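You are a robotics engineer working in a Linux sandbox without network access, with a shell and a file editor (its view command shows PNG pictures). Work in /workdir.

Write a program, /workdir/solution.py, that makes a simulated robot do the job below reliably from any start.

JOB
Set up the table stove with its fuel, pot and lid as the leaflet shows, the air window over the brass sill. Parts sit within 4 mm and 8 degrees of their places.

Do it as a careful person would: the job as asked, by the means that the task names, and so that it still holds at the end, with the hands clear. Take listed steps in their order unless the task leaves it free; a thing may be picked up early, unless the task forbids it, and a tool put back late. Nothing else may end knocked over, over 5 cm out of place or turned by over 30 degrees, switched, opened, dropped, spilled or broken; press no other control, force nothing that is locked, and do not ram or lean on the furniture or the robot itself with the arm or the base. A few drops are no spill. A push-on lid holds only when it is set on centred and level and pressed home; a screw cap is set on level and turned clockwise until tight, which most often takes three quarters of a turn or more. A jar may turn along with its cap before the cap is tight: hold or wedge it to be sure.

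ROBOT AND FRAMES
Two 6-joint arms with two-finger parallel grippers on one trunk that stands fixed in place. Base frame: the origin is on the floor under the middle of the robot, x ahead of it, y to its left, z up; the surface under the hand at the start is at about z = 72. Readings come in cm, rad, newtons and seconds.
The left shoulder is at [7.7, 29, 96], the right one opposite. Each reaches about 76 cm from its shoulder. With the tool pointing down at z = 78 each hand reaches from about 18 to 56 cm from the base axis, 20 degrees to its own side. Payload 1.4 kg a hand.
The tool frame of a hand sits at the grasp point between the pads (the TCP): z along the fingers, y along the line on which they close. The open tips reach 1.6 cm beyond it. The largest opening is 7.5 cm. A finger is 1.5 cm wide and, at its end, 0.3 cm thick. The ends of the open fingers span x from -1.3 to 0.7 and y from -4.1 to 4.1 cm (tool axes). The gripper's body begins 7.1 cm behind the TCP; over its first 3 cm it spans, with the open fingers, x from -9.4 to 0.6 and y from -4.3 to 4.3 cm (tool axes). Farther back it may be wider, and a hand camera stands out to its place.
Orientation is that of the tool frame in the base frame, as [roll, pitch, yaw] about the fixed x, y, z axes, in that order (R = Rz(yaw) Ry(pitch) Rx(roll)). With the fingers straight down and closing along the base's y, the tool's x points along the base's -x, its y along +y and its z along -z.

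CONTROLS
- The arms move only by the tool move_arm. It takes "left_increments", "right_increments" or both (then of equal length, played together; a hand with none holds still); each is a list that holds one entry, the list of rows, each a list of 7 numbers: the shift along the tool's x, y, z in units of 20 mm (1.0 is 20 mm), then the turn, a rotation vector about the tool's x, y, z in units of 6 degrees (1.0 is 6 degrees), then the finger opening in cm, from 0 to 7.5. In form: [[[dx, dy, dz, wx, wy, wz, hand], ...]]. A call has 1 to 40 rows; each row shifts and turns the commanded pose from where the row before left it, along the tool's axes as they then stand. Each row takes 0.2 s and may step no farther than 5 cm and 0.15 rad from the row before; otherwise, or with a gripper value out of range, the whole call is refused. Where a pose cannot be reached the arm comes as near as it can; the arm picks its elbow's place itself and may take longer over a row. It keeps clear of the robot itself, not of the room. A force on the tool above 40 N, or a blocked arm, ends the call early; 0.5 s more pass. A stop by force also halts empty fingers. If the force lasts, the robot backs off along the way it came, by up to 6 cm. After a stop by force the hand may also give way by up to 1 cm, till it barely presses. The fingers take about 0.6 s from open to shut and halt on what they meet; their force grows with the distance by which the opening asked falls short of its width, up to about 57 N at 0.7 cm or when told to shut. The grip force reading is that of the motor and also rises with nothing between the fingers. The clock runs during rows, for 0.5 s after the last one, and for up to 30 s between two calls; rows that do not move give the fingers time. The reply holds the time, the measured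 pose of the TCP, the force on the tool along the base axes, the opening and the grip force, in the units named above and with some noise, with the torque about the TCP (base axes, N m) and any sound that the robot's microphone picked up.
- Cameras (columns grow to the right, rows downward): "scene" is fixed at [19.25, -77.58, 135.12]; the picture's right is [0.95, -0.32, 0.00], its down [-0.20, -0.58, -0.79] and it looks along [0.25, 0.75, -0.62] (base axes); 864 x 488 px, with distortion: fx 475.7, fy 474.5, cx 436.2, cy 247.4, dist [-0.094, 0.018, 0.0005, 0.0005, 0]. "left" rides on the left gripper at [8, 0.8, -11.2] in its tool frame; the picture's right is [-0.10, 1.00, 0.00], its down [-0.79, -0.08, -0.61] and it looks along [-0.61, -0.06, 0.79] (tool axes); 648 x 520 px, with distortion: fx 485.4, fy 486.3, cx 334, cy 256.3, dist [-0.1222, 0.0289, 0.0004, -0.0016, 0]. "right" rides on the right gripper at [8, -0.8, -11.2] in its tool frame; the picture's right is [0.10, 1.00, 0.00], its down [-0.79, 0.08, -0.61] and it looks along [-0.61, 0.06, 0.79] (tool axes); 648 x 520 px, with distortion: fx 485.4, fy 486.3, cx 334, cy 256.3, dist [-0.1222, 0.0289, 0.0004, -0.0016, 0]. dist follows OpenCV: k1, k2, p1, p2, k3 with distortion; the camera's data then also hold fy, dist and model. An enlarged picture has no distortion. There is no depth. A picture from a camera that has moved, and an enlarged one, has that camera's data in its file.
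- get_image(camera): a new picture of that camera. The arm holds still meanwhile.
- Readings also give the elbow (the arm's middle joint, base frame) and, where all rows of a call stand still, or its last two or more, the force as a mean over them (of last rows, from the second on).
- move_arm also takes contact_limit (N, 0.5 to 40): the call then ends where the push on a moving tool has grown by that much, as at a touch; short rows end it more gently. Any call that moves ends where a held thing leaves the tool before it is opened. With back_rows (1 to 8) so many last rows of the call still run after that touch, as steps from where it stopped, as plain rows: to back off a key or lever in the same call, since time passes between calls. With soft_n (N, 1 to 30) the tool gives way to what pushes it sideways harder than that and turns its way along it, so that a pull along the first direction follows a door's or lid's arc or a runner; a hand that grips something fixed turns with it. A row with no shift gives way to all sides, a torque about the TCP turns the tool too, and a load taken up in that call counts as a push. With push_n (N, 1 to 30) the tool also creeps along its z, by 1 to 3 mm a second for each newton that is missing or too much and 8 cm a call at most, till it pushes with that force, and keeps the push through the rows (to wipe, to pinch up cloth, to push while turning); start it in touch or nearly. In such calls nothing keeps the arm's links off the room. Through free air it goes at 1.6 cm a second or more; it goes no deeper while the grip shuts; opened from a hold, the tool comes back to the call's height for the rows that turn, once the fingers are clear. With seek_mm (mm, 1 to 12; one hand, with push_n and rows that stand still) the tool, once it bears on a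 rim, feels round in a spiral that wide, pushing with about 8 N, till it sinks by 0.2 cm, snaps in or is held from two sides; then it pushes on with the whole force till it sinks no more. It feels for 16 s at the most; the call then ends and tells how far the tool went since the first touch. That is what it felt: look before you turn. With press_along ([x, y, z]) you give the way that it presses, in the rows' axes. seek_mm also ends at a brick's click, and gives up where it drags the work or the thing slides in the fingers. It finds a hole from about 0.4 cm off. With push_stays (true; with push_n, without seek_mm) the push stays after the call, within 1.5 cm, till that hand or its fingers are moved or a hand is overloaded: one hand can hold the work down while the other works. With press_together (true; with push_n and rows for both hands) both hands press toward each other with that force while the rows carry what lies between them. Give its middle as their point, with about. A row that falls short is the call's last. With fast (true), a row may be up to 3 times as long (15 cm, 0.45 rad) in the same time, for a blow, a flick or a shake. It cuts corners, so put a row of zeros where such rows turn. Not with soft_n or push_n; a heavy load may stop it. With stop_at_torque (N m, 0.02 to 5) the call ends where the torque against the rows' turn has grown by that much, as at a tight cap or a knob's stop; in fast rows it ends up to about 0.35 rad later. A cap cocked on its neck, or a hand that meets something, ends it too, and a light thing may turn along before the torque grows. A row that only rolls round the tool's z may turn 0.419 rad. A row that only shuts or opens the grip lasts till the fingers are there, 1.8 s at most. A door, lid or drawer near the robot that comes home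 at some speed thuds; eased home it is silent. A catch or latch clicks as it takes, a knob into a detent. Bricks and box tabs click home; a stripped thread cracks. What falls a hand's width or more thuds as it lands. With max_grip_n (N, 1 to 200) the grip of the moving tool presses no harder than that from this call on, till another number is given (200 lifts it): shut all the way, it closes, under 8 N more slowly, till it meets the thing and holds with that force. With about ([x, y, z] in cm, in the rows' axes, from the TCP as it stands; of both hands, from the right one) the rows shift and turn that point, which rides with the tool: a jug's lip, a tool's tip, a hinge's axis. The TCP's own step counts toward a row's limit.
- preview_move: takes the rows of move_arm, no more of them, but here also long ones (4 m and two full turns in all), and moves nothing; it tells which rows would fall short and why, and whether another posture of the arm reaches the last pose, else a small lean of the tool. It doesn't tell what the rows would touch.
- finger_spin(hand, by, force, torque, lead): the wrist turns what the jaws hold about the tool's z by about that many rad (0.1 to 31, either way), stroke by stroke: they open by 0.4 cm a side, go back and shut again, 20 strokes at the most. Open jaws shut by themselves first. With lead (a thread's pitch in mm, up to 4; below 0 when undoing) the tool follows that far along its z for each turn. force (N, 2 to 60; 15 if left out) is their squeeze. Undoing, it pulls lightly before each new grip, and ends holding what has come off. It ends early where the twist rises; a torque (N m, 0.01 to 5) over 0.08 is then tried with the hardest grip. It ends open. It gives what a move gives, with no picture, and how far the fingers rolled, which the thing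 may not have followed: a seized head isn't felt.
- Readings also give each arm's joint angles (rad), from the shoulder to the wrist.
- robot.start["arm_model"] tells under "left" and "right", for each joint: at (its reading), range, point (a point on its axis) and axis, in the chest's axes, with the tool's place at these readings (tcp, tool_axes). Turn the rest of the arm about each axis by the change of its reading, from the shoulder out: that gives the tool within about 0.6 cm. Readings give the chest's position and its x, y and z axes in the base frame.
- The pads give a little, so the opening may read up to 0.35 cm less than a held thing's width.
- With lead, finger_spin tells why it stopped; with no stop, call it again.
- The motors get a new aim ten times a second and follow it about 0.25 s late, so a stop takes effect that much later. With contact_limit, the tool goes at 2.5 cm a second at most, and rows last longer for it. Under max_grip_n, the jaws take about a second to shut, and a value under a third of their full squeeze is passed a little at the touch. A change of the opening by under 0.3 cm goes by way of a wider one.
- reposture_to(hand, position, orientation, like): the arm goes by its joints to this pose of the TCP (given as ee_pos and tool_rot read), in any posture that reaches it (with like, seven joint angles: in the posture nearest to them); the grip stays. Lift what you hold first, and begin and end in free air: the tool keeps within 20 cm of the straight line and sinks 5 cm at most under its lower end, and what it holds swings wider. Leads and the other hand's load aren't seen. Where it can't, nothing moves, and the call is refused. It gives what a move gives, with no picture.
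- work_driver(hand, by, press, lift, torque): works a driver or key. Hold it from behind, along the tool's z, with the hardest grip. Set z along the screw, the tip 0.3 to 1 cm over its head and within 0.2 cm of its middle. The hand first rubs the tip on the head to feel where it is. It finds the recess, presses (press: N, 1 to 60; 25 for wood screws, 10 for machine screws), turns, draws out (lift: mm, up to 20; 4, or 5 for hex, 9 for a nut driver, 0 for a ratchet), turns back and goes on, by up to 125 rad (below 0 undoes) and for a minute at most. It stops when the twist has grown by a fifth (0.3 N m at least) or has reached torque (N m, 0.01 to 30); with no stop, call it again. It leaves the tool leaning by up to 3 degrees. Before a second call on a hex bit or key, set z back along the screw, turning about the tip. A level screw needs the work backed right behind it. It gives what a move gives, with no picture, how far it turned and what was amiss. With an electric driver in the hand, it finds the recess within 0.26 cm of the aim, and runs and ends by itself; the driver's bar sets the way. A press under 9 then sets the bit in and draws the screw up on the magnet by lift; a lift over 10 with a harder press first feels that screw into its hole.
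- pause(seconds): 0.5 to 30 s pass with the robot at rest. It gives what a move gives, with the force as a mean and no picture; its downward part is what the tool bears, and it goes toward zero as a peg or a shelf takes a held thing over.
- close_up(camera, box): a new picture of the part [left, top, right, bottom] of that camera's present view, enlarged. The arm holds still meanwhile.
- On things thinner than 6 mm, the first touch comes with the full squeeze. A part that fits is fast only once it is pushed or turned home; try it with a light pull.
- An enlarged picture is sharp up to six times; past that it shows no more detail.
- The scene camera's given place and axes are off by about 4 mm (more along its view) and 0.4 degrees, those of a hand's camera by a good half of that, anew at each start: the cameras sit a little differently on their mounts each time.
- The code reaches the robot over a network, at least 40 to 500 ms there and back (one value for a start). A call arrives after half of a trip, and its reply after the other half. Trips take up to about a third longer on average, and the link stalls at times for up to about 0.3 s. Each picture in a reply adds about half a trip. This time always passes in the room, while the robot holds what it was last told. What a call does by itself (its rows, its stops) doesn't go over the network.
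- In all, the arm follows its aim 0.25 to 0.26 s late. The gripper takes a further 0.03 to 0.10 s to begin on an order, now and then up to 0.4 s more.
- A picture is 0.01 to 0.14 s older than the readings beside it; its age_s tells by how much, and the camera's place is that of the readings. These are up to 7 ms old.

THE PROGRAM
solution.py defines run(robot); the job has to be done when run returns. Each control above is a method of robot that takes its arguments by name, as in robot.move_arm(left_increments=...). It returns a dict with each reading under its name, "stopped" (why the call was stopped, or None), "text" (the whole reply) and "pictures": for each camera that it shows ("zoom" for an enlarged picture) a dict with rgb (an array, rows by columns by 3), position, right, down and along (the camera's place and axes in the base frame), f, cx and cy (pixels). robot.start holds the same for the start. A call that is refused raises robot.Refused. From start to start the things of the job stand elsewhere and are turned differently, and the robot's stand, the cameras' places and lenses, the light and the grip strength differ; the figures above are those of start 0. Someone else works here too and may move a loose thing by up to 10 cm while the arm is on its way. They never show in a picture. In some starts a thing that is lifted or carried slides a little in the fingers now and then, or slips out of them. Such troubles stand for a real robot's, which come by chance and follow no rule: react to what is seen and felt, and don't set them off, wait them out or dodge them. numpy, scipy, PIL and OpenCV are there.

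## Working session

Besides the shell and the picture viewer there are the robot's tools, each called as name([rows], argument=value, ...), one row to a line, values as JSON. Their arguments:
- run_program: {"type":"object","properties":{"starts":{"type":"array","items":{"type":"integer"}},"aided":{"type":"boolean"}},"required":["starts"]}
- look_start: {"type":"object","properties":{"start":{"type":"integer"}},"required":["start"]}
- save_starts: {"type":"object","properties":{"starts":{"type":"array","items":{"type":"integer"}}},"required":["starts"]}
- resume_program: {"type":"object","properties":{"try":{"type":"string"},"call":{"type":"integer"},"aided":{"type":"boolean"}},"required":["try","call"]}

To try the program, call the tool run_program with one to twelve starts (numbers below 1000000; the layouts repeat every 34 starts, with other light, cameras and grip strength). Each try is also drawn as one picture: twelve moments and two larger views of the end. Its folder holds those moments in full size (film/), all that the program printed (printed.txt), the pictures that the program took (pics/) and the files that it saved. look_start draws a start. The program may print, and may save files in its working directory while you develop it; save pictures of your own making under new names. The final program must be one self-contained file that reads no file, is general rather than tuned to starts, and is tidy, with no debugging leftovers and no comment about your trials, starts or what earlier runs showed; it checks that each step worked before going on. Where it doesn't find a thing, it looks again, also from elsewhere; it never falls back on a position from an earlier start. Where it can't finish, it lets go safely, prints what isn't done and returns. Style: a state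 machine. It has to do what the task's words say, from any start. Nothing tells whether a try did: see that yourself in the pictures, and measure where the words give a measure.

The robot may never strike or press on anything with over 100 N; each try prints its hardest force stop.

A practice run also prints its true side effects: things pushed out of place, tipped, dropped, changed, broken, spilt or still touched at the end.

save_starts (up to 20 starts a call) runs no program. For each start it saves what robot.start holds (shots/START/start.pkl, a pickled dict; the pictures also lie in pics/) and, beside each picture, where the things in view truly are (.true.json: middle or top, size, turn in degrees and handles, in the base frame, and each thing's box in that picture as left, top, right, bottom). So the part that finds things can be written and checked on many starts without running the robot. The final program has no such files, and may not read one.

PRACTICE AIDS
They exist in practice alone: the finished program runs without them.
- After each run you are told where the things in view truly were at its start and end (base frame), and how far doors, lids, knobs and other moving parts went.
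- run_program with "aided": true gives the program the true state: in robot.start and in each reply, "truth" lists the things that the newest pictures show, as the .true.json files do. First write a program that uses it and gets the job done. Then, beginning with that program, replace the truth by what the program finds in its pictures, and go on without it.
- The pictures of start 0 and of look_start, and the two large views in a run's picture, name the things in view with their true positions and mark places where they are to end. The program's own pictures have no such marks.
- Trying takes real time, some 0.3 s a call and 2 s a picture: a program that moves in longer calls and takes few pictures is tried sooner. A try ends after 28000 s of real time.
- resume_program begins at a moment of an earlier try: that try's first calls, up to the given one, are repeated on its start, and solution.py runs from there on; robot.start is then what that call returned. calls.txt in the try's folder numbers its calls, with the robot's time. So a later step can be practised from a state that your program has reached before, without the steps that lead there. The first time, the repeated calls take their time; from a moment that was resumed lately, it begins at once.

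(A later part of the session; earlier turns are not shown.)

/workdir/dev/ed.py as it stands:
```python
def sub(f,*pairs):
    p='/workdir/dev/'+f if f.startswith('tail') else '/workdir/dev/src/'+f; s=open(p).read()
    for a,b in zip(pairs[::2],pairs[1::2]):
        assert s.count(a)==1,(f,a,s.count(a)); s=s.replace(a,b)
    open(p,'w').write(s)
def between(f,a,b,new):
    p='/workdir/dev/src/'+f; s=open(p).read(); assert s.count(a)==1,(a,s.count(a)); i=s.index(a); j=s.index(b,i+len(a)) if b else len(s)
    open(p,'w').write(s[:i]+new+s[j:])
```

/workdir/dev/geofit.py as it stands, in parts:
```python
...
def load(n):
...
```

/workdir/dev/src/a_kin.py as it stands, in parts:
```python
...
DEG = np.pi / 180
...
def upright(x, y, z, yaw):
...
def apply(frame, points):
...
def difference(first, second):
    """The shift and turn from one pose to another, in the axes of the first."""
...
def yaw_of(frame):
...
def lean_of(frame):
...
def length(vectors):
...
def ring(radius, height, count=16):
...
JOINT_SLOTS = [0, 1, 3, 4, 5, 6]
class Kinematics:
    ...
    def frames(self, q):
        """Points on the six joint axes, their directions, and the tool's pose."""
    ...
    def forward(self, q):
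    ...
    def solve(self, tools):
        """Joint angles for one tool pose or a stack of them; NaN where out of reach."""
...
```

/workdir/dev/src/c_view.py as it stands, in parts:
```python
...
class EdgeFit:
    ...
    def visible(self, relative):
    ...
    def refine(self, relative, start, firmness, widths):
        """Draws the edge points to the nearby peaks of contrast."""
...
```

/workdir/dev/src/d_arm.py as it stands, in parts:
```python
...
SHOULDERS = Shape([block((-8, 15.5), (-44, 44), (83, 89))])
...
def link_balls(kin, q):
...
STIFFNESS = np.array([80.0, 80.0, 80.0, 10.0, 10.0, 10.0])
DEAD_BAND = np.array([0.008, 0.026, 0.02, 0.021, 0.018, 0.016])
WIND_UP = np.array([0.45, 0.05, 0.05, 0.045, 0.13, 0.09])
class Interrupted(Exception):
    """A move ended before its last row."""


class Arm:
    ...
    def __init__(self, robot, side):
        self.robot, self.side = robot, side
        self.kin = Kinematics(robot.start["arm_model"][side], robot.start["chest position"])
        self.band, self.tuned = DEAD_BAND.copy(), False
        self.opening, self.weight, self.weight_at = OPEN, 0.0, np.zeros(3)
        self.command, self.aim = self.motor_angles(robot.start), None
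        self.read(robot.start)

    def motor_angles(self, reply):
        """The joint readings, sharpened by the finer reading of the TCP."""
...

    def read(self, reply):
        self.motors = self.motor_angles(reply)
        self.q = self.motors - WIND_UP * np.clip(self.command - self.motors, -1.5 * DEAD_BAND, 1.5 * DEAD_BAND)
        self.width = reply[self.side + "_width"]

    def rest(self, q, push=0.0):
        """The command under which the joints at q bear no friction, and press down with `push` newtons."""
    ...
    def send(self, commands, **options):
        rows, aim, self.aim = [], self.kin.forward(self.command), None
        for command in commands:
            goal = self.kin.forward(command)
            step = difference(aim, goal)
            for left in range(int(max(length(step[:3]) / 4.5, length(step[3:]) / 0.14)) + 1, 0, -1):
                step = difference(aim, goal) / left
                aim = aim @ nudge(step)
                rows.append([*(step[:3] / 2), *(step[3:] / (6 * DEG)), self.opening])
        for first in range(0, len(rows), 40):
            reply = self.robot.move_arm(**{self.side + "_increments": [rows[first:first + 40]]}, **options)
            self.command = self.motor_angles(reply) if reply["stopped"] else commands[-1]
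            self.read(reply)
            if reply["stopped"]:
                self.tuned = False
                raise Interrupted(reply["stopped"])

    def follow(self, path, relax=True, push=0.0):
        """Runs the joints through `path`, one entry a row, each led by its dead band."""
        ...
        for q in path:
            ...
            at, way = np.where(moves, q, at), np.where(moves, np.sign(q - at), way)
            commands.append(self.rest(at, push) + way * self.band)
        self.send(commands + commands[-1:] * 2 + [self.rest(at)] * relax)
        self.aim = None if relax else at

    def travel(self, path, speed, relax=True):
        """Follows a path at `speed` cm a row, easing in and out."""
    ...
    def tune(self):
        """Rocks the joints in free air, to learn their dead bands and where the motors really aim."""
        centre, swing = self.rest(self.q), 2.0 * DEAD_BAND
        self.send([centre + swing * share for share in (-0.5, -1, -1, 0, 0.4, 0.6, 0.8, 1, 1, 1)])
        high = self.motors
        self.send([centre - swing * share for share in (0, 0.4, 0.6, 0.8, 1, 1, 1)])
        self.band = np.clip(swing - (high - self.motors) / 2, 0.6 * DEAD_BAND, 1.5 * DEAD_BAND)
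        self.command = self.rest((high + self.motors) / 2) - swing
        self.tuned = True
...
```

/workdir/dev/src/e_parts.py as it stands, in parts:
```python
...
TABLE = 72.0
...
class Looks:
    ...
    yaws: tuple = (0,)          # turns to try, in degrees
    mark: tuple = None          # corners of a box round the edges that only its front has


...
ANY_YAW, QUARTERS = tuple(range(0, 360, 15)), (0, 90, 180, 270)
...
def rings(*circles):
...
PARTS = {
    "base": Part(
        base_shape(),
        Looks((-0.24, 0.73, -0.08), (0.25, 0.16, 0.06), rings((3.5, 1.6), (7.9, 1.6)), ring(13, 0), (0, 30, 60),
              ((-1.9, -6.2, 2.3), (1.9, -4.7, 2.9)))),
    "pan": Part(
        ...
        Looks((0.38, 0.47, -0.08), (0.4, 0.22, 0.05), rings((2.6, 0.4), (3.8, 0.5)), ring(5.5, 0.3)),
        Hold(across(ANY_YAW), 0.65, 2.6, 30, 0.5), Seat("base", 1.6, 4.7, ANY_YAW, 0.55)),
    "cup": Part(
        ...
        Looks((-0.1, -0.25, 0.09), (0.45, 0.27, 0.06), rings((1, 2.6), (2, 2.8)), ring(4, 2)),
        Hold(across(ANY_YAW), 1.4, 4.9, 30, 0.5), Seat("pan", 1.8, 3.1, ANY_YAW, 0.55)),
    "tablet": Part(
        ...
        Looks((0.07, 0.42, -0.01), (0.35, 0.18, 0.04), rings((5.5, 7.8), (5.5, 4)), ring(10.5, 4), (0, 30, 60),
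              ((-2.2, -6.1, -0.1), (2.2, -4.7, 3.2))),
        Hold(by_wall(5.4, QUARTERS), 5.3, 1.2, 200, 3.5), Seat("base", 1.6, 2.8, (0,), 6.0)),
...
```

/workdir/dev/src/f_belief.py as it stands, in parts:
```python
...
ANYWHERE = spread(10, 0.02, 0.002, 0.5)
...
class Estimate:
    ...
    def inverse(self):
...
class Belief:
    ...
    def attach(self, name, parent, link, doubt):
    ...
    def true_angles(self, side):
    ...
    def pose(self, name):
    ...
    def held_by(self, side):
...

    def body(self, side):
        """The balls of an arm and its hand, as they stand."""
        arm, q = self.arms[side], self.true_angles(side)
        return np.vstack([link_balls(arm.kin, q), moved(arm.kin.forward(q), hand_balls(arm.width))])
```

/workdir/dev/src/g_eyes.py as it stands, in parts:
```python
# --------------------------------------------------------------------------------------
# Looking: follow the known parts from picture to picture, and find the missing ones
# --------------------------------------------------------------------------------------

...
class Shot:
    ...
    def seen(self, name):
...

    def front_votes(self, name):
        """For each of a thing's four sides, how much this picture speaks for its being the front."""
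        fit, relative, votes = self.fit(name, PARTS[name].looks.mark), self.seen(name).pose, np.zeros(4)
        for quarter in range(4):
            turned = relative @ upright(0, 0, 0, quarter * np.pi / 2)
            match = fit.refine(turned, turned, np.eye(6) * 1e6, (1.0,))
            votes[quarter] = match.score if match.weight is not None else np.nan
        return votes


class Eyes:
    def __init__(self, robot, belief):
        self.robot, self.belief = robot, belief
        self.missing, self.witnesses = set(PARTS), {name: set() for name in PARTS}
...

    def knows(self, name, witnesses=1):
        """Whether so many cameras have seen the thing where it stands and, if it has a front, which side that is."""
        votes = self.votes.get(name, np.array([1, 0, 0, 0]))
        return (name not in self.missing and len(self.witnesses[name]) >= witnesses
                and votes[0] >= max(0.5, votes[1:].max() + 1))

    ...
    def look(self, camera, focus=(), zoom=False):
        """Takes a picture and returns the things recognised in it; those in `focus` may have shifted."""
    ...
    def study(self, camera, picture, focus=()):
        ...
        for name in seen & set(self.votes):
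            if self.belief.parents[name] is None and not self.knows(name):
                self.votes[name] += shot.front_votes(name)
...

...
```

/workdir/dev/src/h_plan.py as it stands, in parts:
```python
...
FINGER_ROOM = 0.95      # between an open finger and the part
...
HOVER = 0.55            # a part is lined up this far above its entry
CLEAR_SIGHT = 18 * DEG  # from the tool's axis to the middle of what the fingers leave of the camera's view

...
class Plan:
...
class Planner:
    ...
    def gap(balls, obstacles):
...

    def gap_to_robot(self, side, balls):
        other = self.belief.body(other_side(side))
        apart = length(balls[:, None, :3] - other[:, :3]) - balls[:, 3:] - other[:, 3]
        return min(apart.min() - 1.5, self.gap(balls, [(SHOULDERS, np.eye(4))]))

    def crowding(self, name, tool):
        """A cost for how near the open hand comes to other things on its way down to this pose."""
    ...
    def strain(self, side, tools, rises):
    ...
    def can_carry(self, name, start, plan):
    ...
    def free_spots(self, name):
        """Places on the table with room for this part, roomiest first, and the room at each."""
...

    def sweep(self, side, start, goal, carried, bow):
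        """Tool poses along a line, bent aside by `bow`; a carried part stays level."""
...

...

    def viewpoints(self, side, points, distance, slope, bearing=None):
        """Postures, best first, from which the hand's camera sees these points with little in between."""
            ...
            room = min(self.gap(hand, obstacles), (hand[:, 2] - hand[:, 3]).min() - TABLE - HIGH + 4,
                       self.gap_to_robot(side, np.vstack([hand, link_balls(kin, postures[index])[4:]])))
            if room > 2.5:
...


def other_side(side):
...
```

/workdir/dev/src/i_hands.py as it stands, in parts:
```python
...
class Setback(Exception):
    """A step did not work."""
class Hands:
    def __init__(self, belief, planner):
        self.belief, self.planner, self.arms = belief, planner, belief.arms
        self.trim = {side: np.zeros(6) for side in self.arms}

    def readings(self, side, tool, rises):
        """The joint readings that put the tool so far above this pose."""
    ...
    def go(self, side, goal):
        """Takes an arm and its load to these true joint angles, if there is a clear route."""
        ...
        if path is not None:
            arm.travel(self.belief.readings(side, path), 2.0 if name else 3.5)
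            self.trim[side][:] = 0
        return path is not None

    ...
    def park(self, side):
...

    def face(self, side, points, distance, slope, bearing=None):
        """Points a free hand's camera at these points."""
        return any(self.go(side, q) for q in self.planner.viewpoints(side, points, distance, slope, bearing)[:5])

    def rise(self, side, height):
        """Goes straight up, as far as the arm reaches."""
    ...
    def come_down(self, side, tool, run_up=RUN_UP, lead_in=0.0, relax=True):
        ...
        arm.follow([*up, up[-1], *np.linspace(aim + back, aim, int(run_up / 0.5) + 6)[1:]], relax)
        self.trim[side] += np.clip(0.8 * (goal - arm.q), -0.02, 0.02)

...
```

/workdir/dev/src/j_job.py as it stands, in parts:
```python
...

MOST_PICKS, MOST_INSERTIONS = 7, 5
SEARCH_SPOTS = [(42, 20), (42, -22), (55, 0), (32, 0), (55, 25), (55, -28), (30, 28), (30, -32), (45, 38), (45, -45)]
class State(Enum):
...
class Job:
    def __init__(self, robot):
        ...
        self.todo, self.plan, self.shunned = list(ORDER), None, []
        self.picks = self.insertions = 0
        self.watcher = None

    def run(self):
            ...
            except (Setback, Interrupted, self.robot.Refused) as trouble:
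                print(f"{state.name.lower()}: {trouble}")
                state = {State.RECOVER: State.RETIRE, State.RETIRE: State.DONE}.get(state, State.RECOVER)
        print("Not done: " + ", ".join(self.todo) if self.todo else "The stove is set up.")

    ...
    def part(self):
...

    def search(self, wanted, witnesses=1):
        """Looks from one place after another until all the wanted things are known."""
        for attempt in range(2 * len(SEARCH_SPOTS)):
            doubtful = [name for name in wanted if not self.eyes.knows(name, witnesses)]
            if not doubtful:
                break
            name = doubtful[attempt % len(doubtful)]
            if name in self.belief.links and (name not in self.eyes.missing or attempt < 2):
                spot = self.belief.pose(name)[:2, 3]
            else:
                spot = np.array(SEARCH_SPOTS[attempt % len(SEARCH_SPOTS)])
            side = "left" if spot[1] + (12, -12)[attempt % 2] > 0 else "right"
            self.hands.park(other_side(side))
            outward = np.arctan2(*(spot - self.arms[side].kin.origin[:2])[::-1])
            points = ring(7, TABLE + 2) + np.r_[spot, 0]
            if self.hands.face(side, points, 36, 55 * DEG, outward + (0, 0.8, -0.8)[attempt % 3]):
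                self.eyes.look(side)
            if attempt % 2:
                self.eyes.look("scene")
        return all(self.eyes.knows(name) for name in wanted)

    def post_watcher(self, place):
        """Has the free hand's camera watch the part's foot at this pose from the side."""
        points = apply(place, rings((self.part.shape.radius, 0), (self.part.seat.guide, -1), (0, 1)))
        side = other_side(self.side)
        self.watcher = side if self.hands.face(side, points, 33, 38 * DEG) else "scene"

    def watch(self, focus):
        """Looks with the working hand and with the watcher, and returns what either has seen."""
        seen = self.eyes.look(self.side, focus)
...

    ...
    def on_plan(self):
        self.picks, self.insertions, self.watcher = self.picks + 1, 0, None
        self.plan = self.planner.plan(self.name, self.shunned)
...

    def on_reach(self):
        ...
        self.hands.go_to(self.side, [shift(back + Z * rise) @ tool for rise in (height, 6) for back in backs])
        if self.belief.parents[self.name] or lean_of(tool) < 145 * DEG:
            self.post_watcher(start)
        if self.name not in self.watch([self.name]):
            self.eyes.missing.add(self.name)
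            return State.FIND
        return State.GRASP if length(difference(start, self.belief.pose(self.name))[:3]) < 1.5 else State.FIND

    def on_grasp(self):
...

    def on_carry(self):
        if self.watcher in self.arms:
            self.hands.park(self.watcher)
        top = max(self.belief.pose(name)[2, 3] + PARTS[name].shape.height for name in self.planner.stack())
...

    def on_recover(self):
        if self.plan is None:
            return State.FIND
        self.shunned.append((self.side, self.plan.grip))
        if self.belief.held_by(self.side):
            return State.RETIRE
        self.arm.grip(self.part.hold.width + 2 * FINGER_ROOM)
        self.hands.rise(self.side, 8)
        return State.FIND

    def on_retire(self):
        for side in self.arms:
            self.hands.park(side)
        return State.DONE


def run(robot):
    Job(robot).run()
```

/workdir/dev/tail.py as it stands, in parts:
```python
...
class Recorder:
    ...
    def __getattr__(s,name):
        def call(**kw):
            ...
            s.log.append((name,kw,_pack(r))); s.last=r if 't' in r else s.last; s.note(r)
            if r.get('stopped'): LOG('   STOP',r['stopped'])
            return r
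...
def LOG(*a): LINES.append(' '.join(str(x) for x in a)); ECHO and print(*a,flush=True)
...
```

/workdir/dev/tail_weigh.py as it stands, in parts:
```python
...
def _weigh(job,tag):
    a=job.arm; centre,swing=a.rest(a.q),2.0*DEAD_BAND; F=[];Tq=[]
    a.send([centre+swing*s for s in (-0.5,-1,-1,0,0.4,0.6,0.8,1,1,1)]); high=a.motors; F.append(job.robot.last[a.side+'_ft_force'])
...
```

```bash
cd /workdir; cat > /tmp/t.py <<'EOF'
import pickle,numpy as np
np.set_printoptions(precision=2,suppress=True)
rows=sum([pickle.load(open(f'/tmp/f{i}.pkl','rb')) for i in(1,2)],[])
R=[r for r in rows if r[2]=='stove' and r[6]>=7]
for o in (1,0):
 for lo,hi in((14,22),(22,32),(32,42),(42,52),(52,99)):
    for t in(1,0):
        v=[r[4] for r in R if r[3]==t and lo<=r[5]<hi and r[7]==o]
        if v: print('out' if o else 'in ',lo,'true ' if t else 'false',len(v),np.percentile(v,[0,5,25,50,75,95,100]))
print(sorted([(r[0],r[1],round(r[4],2),r[5],round(r[6]),bool(r[7])) for r in R if not r[3] and r[4]>.4]))
print(sorted([(r[0],r[1],round(r[4],2),r[5],round(r[6]),bool(r[7])) for r in R if r[3] and r[4]<.45]))
EOF
python /tmp/t.py | sed 's/np.float64//g'
```

```text
out 14 true  4 [0.49 0.5  0.51 0.64 0.76 0.77 0.77]
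out 14 false 13 [0.11 0.11 0.13 0.17 0.23 0.33 0.33]
out 22 true  16 [0.31 0.33 0.45 0.59 0.63 0.69 0.7 ]
out 22 false 37 [0.11 0.13 0.18 0.27 0.33 0.51 0.65]
out 32 true  48 [0.49 0.53 0.58 0.63 0.65 0.69 0.71]
out 32 false 120 [0.06 0.1  0.15 0.2  0.25 0.31 0.39]
out 42 true  5 [0.56 0.57 0.61 0.65 0.65 0.67 0.67]
out 42 false 8 [0.21 0.21 0.21 0.23 0.26 0.3  0.3 ]
in  14 true  11 [0.41 0.42 0.45 0.51 0.52 0.63 0.7 ]
in  14 false 45 [0.02 0.05 0.12 0.21 0.32 0.55 0.81]
in  22 true  10 [0.26 0.27 0.53 0.6  0.7  0.73 0.73]
in  22 false 78 [0.04 0.06 0.13 0.17 0.23 0.48 0.69]
in  32 true  21 [0.6  0.61 0.62 0.66 0.69 0.75 0.75]
in  32 false 62 [0.04 0.07 0.1  0.13 0.17 0.21 0.25]
in  42 false 19 [0.03 0.04 0.08 0.12 0.18 0.2  0.2 ]
[(2, 'left', (0.57), 21, 13, False), (2, 'left', (0.62), 21, 13, False), (5, 'left', (0.69), 22, 13, False), (5, 'left', (0.81), 21, 13, False), (6, 'left', (0.66), 22, 13, False), (6, 'left', (0.67), 22, 13, False), (16, 'left', (0.44), 28, 9, True), (16, 'left', (0.48), 28, 9, True), (44, 'left', (0.43), 15, 10, False), (44, 'left', (0.44), 15, 10, False), (73, 'left', (0.47), 25, 13, False), (73, 'left', (0.5), 25, 13, False), (76, 'left', (0.65), 30, 9, True), (76, 'left', (0.65), 30, 9, True)]
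[(34, 'left', (0.36), 31, 9, True), (34, 'left', (0.37), 31, 9, True), (43, 'right', (0.26), 24, 9, False), (43, 'right', (0.27), 24, 9, False), (47, 'right', (0.44), 17, 8, False), (51, 'left', (0.41), 21, 12, False), (51, 'left', (0.42), 21, 12, False), (68, 'left', (0.31), 30, 11, True), (68, 'left', (0.33), 30, 11, True)]
```

```bash
cd /workdir; cat > dev/t_band.py <<'EOF'
exec(open('/workdir/dev/lib.py').read())
D=[]
for f in sorted(glob.glob('/workdir/runs/*/record.pkl')):
    log=pickle.load(open(f,'rb')); st=log[0][2]
    for (n,k,r),(n2,k2,r2) in zip(log,log[1:]):
        for s in('left','right'):
            a,b=k.get(s+'_increments'),k2.get(s+'_increments')
            if a and b and len(a[0])==10 and len(b[0])==7 and np.abs(a[0][2][:6]).max()<1e-9 and np.abs(b[0][-1][:6]).max()<1e-9:
                K=Kinematics(st['arm_model'][s],st['chest position']); hi,lo=(np.array(x[s+'_joint angles'])[JOINT_SLOTS] for x in(r,r2))
                q=(hi+lo)/2; P=K.frames(q)[0]; out=length(P[:,:2]-P[0,:2])*np.sign((P[:,0]-P[0,0])+1e-9)-2
                D.append((f.split('/')[3][:3]+f.split('start')[1].split('/')[0],s[0],out[2],out[4],length(K.forward(q)[:2,3]-P[0,:2])-2,*((2*np.array([0.008, 0.026, 0.02, 0.021, 0.018, 0.016])-(hi-lo)/2)*1e3),r[s+'_width']))
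if len(sys.argv)>1:
    for d in D: print(d[0],d[1],np.array(d[2:]).round(0))
A=np.array([d[2:] for d in D]); M=np.c_[np.ones(len(A)),A[:,:2]]
for j in range(6):
    c=np.linalg.lstsq(M,A[:,3+j],rcond=None)[0]; print(j+1,c,'res',(M@c-A[:,3+j]).std().round(1),'raw',A[:,3+j].mean().round(1),A[:,3+j].std().round(1))
EOF
python dev/t_band.py v
```

```text
0091 l [ 7. 33. 29.  8. 22. 19. 19. 23. 12.  7.]
0101 l [ 8. 33. 29.  7. 19. 23. 17. 21. 13.  7.]
0111 l [ 8. 33. 29.  7. 18. 22. 15. 22. 14.  7.]
1 [-216.15  -17.59   10.86] res 0.0 raw 7.3 0.5
2 [764.58  -4.29 -21.75] res 0.0 raw 19.5 1.5
3 [2218.57  110.04  -92.32] res 0.0 raw 20.8 1.7
4 [2066.05   35.39  -70.65] res 0.0 raw 17.2 1.8
5 [-1729.27   -74.86    70.61] res 0.0 raw 21.5 0.8
6 [-1830.62   -50.73    67.92] res 0.0 raw 13.3 0.8
```

```bash
cd /workdir; python - <<'EOF'
p='dev/t_band.py'; s=open(p).read()
s=s.replace("len(a[0])==10 and len(b[0])==7 and np.abs(a[0][2][:6]).max()<1e-9 and np.abs(b[0][-1][:6]).max()<1e-9","10<=len(a[0])<=13 and 7<=len(b[0])<=9 and np.abs(np.array(b[0])[-2:,:6]).max()<1e-6 and (np.array(r[s+'_joint angles'])-r2[s+'_joint angles'])[JOINT_SLOTS].min()>0.004")
open(p,'w').write(s)
EOF
python dev/t_band.py v
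```

```text
0091 l [ 7. 33. 29.  8. 22. 19. 19. 23. 12.  7.]
0091 r [ 5. 30. 27.  7. 24. 12. 23. 15. 14.  7.]
0101 l [ 8. 33. 29.  7. 19. 23. 17. 21. 13.  7.]
0101 r [ 5. 30. 27.  8. 22. 17. 21. 15. 15.  7.]
0111 l [ 8. 33. 29.  7. 18. 22. 15. 22. 14.  7.]
0111 r [ 5. 30. 27.  6. 22. 16. 24. 16. 17.  7.]
0111 r [23. 50. 53.  6. 35. 18. 23. 15. 16.  2.]
0111 r [20. 47. 51.  6. 34. 15. 24. 16. 17.  4.]
0111 l [ 5. 25. 28.  6. 17. 19. 15. 22. 14.  5.]
0111 l [22. 51. 57.  6. 32. 24. 14. 22. 12.  6.]
0114 l [ 5. 31. 27.  7. 26. 16. 23. 19. 13.  8.]
0114 r [ 8. 33. 30.  8. 26. 15. 22. 21. 15.  8.]
0114 r [18. 44. 47.  7. 34. 16. 24. 19. 16.  3.]
0114 r [19. 46. 49.  5. 33. 14. 25. 20. 15.  4.]
0114 r [23. 51. 57.  6. 36. 21. 22. 21. 16.  5.]
0114 r [15. 43. 49.  5. 25. 20. 20. 18. 17.  6.]
1 [ 6.51 -0.11  0.04] res 0.6 raw 6.8 0.8
2 [10.86  0.5   0.25] res 2.9 raw 26.5 6.4
3 [14.84  0.01  0.07] res 3.2 raw 17.7 3.3
4 [11.41 -0.35  0.36] res 3.4 raw 20.7 3.5
5 [26.61  0.39 -0.33] res 2.5 raw 18.9 2.5
6 [16.78  0.26 -0.13] res 1.5 raw 14.8 1.6
```

```bash
cd /workdir; export OMP_NUM_THREADS=1 OPENBLAS_NUM_THREADS=1
python - <<'EOF'
exec(open('/workdir/dev/ed.py').read())
sub('e_parts.py',"    mark: tuple = None          # corners of a box round the edges that only its front has",
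"    mark: tuple = None          # corners of a box round the edges that only its front has\n    mark_points: int = 0        # so many of those edges' points have to be in view",
"((-1.9, -6.2, 2.3), (1.9, -4.7, 2.9))","((-1.9, -6.2, 2.3), (1.9, -4.7, 2.9)), 14",
"((-2.2, -6.1, -0.1), (2.2, -4.7, 3.2))","((-2.2, -6.1, -0.1), (2.2, -4.7, 3.2)), 32",
"0.65, 2.6, 30, 0.5)","0.65, 2.6, 30, 1.2)","1.4, 4.9, 30, 0.5)","1.4, 4.9, 30, 1.2)")
between('g_eyes.py','''    def front_votes(self, name):''','''

class Eyes''','''    def front_votes(self, name):
        """For each of a thing's four sides, whether this picture speaks for (1) or against (-1) its being the front."""
        looks, relative, votes = PARTS[name].looks, self.seen(name).pose, np.zeros(4)
        fit = self.fit(name, looks.mark)
        for quarter in range(4 if self.view.f / length(relative[:3, 3]) > 7 else 0):
            turned = relative @ upright(0, 0, 0, quarter * np.pi / 2)
            if len(fit.visible(turned)[0]) >= looks.mark_points:
                score = fit.refine(turned, turned, np.eye(6) * 1e6, (1.0,)).score
                votes[quarter] = int(score > 0.48) - int(score < 0.36)
        return votes
''')
sub('g_eyes.py','''        return (name not in self.missing and len(self.witnesses[name]) >= witnesses
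                and votes[0] >= max(0.5, votes[1:].max() + 1))''','''        return (name not in self.missing and len(self.witnesses[name]) >= witnesses
                and votes[0] >= max(0, votes[1:].max() + 1))''',
'''            if self.belief.parents[name] is None and not self.knows(name):''','''            if self.belief.parents[name] is None and self.votes[name][0] < 3:''')
sub('d_arm.py','''DEAD_BAND = np.array([0.008, 0.026, 0.02, 0.021, 0.018, 0.016])''','''DEAD_BAND = np.array([0.007, 0.026, 0.019, 0.021, 0.019, 0.015])''',
'''    """A move ended before its last row."""''','''    """A move did not go as it was told."""''',
'''        self.band, self.tuned = DEAD_BAND.copy(), False''','''        self.friction, self.tuned = np.ones(6), False''',
'''    def read(self, reply):
        self.motors = self.motor_angles(reply)
        self.q = self.motors - WIND_UP * np.clip(self.command - self.motors, -1.5 * DEAD_BAND, 1.5 * DEAD_BAND)
''','''    def band(self, q):
        """How far each joint trails its command. The shoulder's friction grows with its load."""
        reach = length(self.kin.frames(q)[0][4, :2] - self.kin.origin[:2])
        return DEAD_BAND * self.friction * np.r_[1, reach / 40, np.ones(4)]

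    def read(self, reply):
        self.motors = self.motor_angles(reply)
        self.q = self.motors - WIND_UP * np.clip(self.command - self.motors, -1.5 * DEAD_BAND, 1.5 * DEAD_BAND)
''',
'''            self.command = self.motor_angles(reply) if reply["stopped"] else commands[-1]
            self.read(reply)
            if reply["stopped"]:
                self.tuned = False
                raise Interrupted(reply["stopped"])
''','''            trouble = reply["stopped"] or next((reply[key] for key in reply if "out of reach" in key), None)
            self.command = self.motor_angles(reply) if trouble else commands[-1]
            self.read(reply)
            if trouble:
                self.tuned = False
                raise Interrupted(trouble)
''',
"commands.append(self.rest(at, push) + way * self.band)","commands.append(self.rest(at, push) + way * self.band(at))",
'''        centre, swing = self.rest(self.q), 2.0 * DEAD_BAND
''','''        centre, swing = self.rest(self.q), 2 * self.band(self.q)
''',
'''        self.band = np.clip(swing - (high - self.motors) / 2, 0.6 * DEAD_BAND, 1.5 * DEAD_BAND)
''','''        self.friction = np.clip(self.friction * (1.75 - 0.75 * (high - self.motors) / swing), 0.6, 1.5)
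''')
sub('h_plan.py','''    def gap_to_robot(self, side, balls):
        other = self.belief.body(other_side(side))
        apart = length(balls[:, None, :3] - other[:, :3]) - balls[:, 3:] - other[:, 3]
        return min(apart.min() - 1.5, self.gap(balls, [(SHOULDERS, np.eye(4))]))''',
'''    def gap_to_robot(self, side, balls, other_goal=None):
        """The room left to the trunk and to the other arm, as it stands and on its way to `other_goal`."""
        other = self.belief.body(other_side(side))
        if other_goal is not None:
            other = np.vstack([other, self.belief.body(other_side(side), other_goal)])
        apart = length(balls[:, None, :3] - other[:, :3]) - balls[:, 3:] - other[:, 3]
        return min(apart.min() - ARMS_APART, self.gap(balls, [(SHOULDERS, np.eye(4))]))''',
'''CLEAR_SIGHT = 18''','''ARMS_APART = 5.0
CLEAR_SIGHT = 18''',
"def viewpoints(self, side, points, distance, slope, bearing=None):","def viewpoints(self, side, points, distance, slope, bearing=None, other_goal=None):",
"link_balls(kin, postures[index])[4:]])))","link_balls(kin, postures[index])[4:]]), other_goal))")
sub('f_belief.py','''    def body(self, side):
        """The balls of an arm and its hand, as they stand."""
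        arm, q = self.arms[side], self.true_angles(side)
''','''    def body(self, side, q=None):
        """The balls of an arm and its hand, as they stand or at these angles."""
        arm, q = self.arms[side], self.true_angles(side) if q is None else q
''')
sub('i_hands.py','''            arm.travel(self.belief.readings(side, path), 2.0 if name else 3.5)
            self.trim[side][:] = 0
''','''            self.trim[side], self.tries[side] = np.zeros(6), 0
            arm.travel(self.belief.readings(side, path), 2.0 if name else 3.5)
            if np.any(np.abs(self.belief.true_angles(side) - goal) > 1.5 * arm.band(goal) + 0.03):
                arm.tuned = False
                raise Interrupted(f"the {side} arm is held up")
''',
'''        self.trim = {side: np.zeros(6) for side in self.arms}
''','''        self.trim = {side: np.zeros(6) for side in self.arms}
        self.tries = dict.fromkeys(self.arms, 0)
''',
'''    def face(self, side, points, distance, slope, bearing=None):
        """Points a free hand's camera at these points."""
        return any(self.go(side, q) for q in self.planner.viewpoints(side, points, distance, slope, bearing)[:5])''',
'''    def face(self, side, points, distance, slope, **options):
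        """Points a free hand's camera at these points."""
        return any(self.go(side, q) for q in self.planner.viewpoints(side, points, distance, slope, **options)[:5])''',
'''        self.trim[side] += np.clip(0.8 * (goal - arm.q), -0.02, 0.02)''','''        self.tries[side] += 1
        self.trim[side] += np.clip((goal - arm.q) * max(0.35, 1.4 / (1 + self.tries[side])), -0.015, 0.015)''')
between('j_job.py','''    def search(self, wanted''','''    def watch(self, focus)''','''    def search(self, wanted, witnesses=1):
        """Looks from one place after another until all the wanted things are known."""
        free = [side for side in self.arms if not self.belief.held_by(side)]
        for attempt in range(2 * len(SEARCH_SPOTS)):
            doubtful = [name for name in wanted if not self.eyes.knows(name, witnesses)]
            if not doubtful:
                break
            name = doubtful[attempt % len(doubtful)]
            if name in self.belief.links and (name not in self.eyes.missing or attempt < 2):
                spot = self.belief.pose(name)[:2, 3]
            else:
                spot = np.array(SEARCH_SPOTS[attempt % len(SEARCH_SPOTS)])
            side = "left" if spot[1] + (10, -10)[attempt % 2] > 0 else "right"
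            side = side if side in free else free[0]
            self.hands.park(other_side(side))
            bearing = np.arctan2(*(spot - self.arms[side].kin.origin[:2])[::-1]) + (0, 0.8, -0.8)[attempt % 3]
            if self.hands.face(side, ring(7, TABLE + 2) + np.r_[spot, 0], 36, 55 * DEG, bearing=bearing):
                self.eyes.look(side)
            if attempt % 5 == 1:
                self.eyes.look("scene")
        return all(self.eyes.knows(name) for name in wanted)

    def post_watcher(self, place):
        """Has the free hand's camera watch the part at this pose from the side."""
        points = apply(place, rings((self.part.shape.radius, 0), (self.part.seat.guide, -1), (0, 1)))
        side, posture = other_side(self.side), self.arm.kin.solve(place @ self.plan.grip)
        self.watcher = side if self.hands.face(side, points, 33, 38 * DEG, other_goal=posture) else "scene"

''')
sub('j_job.py','''        if self.belief.parents[self.name] or lean_of(tool) < 145 * DEG:
''','''        if lean_of(tool) < 132 * DEG:
''',
'''        return State.GRASP if length(difference(start, self.belief.pose(self.name))[:3]) < 1.5 else State.FIND
''','''        return State.FIND if self.has_moved(start) else State.GRASP
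''',
'''            if self.name not in self.watch([self.name]):
                raise Setback(f"the {self.name} is not seen under the hand")
            if length(difference(start, self.belief.pose(self.name))[:3]) > 1.5:
                raise Setback(f"the {self.name} has moved")
''','''            if self.name not in self.watch([self.name]) or self.has_moved(start):
                return State.RECOVER
''',
'''    # Looking
''','''    def has_moved(self, start):
        step = difference(start, self.belief.pose(self.name))
        return length(step[:3]) > 1.5 or length(step[3:]) > 15 * DEG

    def still_holds(self):
        return self.arm.width > max(self.part.hold.width - 0.6, 0.08)

    # Looking
''',
'''                print(f"{state.name.lower()}: {trouble}")
                state = {State.RECOVER: State.RETIRE, State.RETIRE: State.DONE}.get(state, State.RECOVER)''',
'''                print(f"Trouble in {state.name}: {trouble}")
                self.troubles += 1
                if state is State.GRASP or state is State.REACH:
                    self.shunned.append((self.side, self.plan.grip))
                state = State.DONE if state is State.RETIRE else State.RECOVER if self.troubles < MOST_TROUBLES else State.RETIRE''',
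'''        self.picks = self.insertions = 0
''','''        self.picks = self.carries = self.insertions = self.troubles = 0
''',
"MOST_PICKS, MOST_INSERTIONS = 7, 5","MOST_PICKS, MOST_CARRIES, MOST_INSERTIONS, MOST_TROUBLES = 10, 2, 5, 30",
'''        self.picks, self.insertions, self.watcher = self.picks + 1, 0, None''','''        self.picks, self.carries, self.watcher = self.picks + 1, 0, None''',
'''    def on_carry(self):
''','''    def on_carry(self):
        self.carries, self.insertions = self.carries + 1, 0
''')
between('j_job.py','''    def on_recover(self):''','''    def on_retire(self):''','''    def on_recover(self):
        """Backs off. A part that is still in hand gets another try, and after that is set down on the table."""
        holding = self.plan and self.belief.held_by(self.side)
        if holding and not self.still_holds():
            self.arm.weight, holding = 0.0, False
            self.belief.attach(self.name, None, upright(*self.belief.pose(self.name)[:2, 3], TABLE, 0), ANYWHERE)
            self.eyes.missing.add(self.name)
        if self.plan and not holding:
            self.arm.grip(self.part.hold.width + 2 * FINGER_ROOM)
        for side, arm in self.arms.items():
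            if not arm.tuned or self.plan and side == self.side:
                self.hands.rise(side, 4 if holding else 7)
            if not arm.tuned:
                arm.tune()
        if not holding:
            return State.FIND
        if self.carries >= MOST_CARRIES or not self.search(["base"]):
            self.shunned.append((self.side, self.plan.grip))
            self.plan = self.planner.set_aside(self.name, self.side, self.carries)
        return State.CARRY

''')
sub('h_plan.py','''    def sweep(self, side''','''    def set_aside(self, name, side, choice):
        """A plan that takes a held part to a free spot on the table; each `choice` gives another."""
        grip, start, kin = inverse(self.belief.links[name]), self.belief.pose(name), self.belief.arms[side].kin
        plans = [Plan(side, grip, upright(*spot, yaw_of(start) + yaw * DEG), 3 * np.exp(-room / 1.5), final=False)
                 for spot, room in self.free_spots(name) for yaw in ANY_YAW]
        for plan in plans:
            plan.cost += self.strain(side, plan.goal @ grip, (0, 5))
            plan.cost += self.crowding(name, plan.goal @ grip) if plan.cost < 10 else np.inf
        plans = sorted((plan for plan in plans if plan.cost < np.inf), key=lambda plan: plan.cost)[:20]
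        plans = [plan for plan in plans if self.can_carry(name, start, plan)]
        return plans[choice % len(plans)] if plans else None

    def sweep(self, side''')
sub('tail_weigh.py',"centre,swing=a.rest(a.q),2.0*DEAD_BAND","centre,swing=a.rest(a.q),2.0*a.band(a.q)")
sub('tail.py',"            if r.get('stopped'): LOG('   STOP',r['stopped'])","            if r.get('stopped'): LOG('   STOP',r['stopped'],r.get('text','')[:200])")
EOF
dev/build.sh dev/tail_weigh.py
```

```text
(no output)
```

run_program(starts=[1,4], aided=true)

```text
start 1: the program ran to its end; ended at 2394 s after 1037 calls; force stops 0; side effects: none; picture: runs/014_start1/film.png
truly, at the start (base frame, cm): slate stove base middle [54.3, -4.7, 74.3], turned -90.0 degrees; round ash pan middle [37.2, 17.3, 72.9], turned -59.0 degrees; brass fire cup middle [35.7, 27.4, 73.5], turned 92.0 degrees; blue fuel tablet middle [53.0, 33.8, 73.2], turned 114.0 degrees; clay stove middle [53.3, 15.9, 76.1], turned -108.0 degrees; iron cross trivet middle [34.3, -4.4, 72.8], turned -45.0 degrees; black stew pot middle [55.5, -24.6, 74.9], turned -89.0 degrees; wooden pot lid middle [37.4, -31.3, 73.9], turned -103.0 degrees
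truly, at the end (base frame, cm): slate stove base middle [54.3, -4.7, 74.3], turned -90.0 degrees; round ash pan middle [54.3, -4.7, 74.5], turned -59.0 degrees; brass fire cup middle [54.4, -4.7, 76.9], turned 108.0 degrees; blue fuel tablet middle [54.4, -4.8, 78.6], turned 115.0 degrees; clay stove middle [54.3, -4.6, 77.7], turned -90.0 degrees; iron cross trivet middle [54.2, -4.7, 81.8], turned -90.0 degrees; black stew pot middle [54.1, -4.7, 84.8], turned -88.0 degrees; wooden pot lid middle [38.4, 19.8, 73.9], turned -149.0 degrees
Trouble in LOWER: the base is not where it was
Trouble in LOWER: the base is not where it was
Trouble in LOWER: the base is not where it was
Trouble in LOWER: the base is not where it was
Trouble in CARRY: the right arm is held up
Trouble in LOWER: the base is not where it was
Trouble in LOWER: the base is not where it was
Trouble in LOWER: the base is not where it was
Trouble in ALIGN: the base is not where it was
Trouble in LOWER: the base is not where it was
Trouble in LOWER: the base is not where it was
Trouble in ALIGN: the base is not where it was
Trouble in LOWER: the base is not where it was
Trouble in LOWER: the base is not where it was
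Trouble in LOWER: the base is not where it was
Trouble in LOWER: the base is not where it was
Trouble in LOWER: the base is not where it was
Trouble in LOWER: the base is not where it was
Trouble in LOWER: the base is not where it was
Trouble in LOWER: the base is not where it was
Trouble in LOWER: the base is not where it was
Trouble in CARRY: the right arm is held up
Trouble in CARRY: the base is not where it was
Trouble in REACH: the left arm is held up
Not done: lid

start 4: the program ran to its end; ended at 2337 s after 949 calls; force stops 0; side effects: none; picture: runs/014_start4/film.png
truly, at the start (base frame, cm): slate stove base middle [52.0, -6.0, 74.3], turned -90.0 degrees; round ash pan middle [32.3, 12.4, 72.9], turned -73.0 degrees; brass fire cup middle [32.8, 23.7, 73.5], turned -170.0 degrees; blue fuel tablet middle [61.3, 29.2, 73.2], turned -1.0 degrees; clay stove middle [49.6, 14.6, 76.1], turned -19.0 degrees; iron cross trivet middle [34.8, -11.3, 72.8], turned -45.0 degrees; black stew pot middle [58.6, -31.3, 74.9], turned -93.0 degrees; wooden pot lid middle [40.3, -33.1, 73.9], turned -5.0 degrees
truly, at the end (base frame, cm): slate stove base middle [52.0, -6.0, 74.3], turned -90.0 degrees; round ash pan middle [52.0, -6.1, 74.5], turned -73.0 degrees; brass fire cup middle [52.1, -6.0, 76.9], turned 175.0 degrees; blue fuel tablet middle [52.2, -6.0, 78.6], turned -1.0 degrees; clay stove middle [51.9, -6.0, 77.7], turned -90.0 degrees; iron cross trivet middle [51.9, -6.0, 81.8], turned -90.0 degrees; black stew pot middle [51.9, -6.1, 84.8], turned -93.0 degrees; wooden pot lid middle [57.2, -34.1, 73.9], turned -18.0 degrees
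Trouble in LOWER: the base is not where it was
Trouble in LOWER: the base is not where it was
Trouble in LOWER: the base is not where it was
Trouble in LOWER: the base is not where it was
Trouble in LOWER: the base is not where it was
Trouble in LOWER: the base is not where it was
Trouble in LIFT: stopped in row 9 (right hand): the held thing left the tool; the commanded pose is now the measured one
Trouble in LOWER: the base is not where it was
Trouble in LOWER: the base is not where it was
Trouble in LOWER: the base is not where it was
Trouble in LOWER: the base is not where it was
Trouble in ALIGN: the base is not where it was
Trouble in LOWER: the base is not where it was
Trouble in LOWER: the base is not where it was
Trouble in LOWER: the base is not where it was
Trouble in LOWER: the base is not where it was
Trouble in LOWER: the base is not where it was
Trouble in LOWER: the base is not where it was
Trouble in LIFT: stopped in row 9 (right hand): the held thing left the tool; the commanded pose is now the measured one
Not done: lid
```

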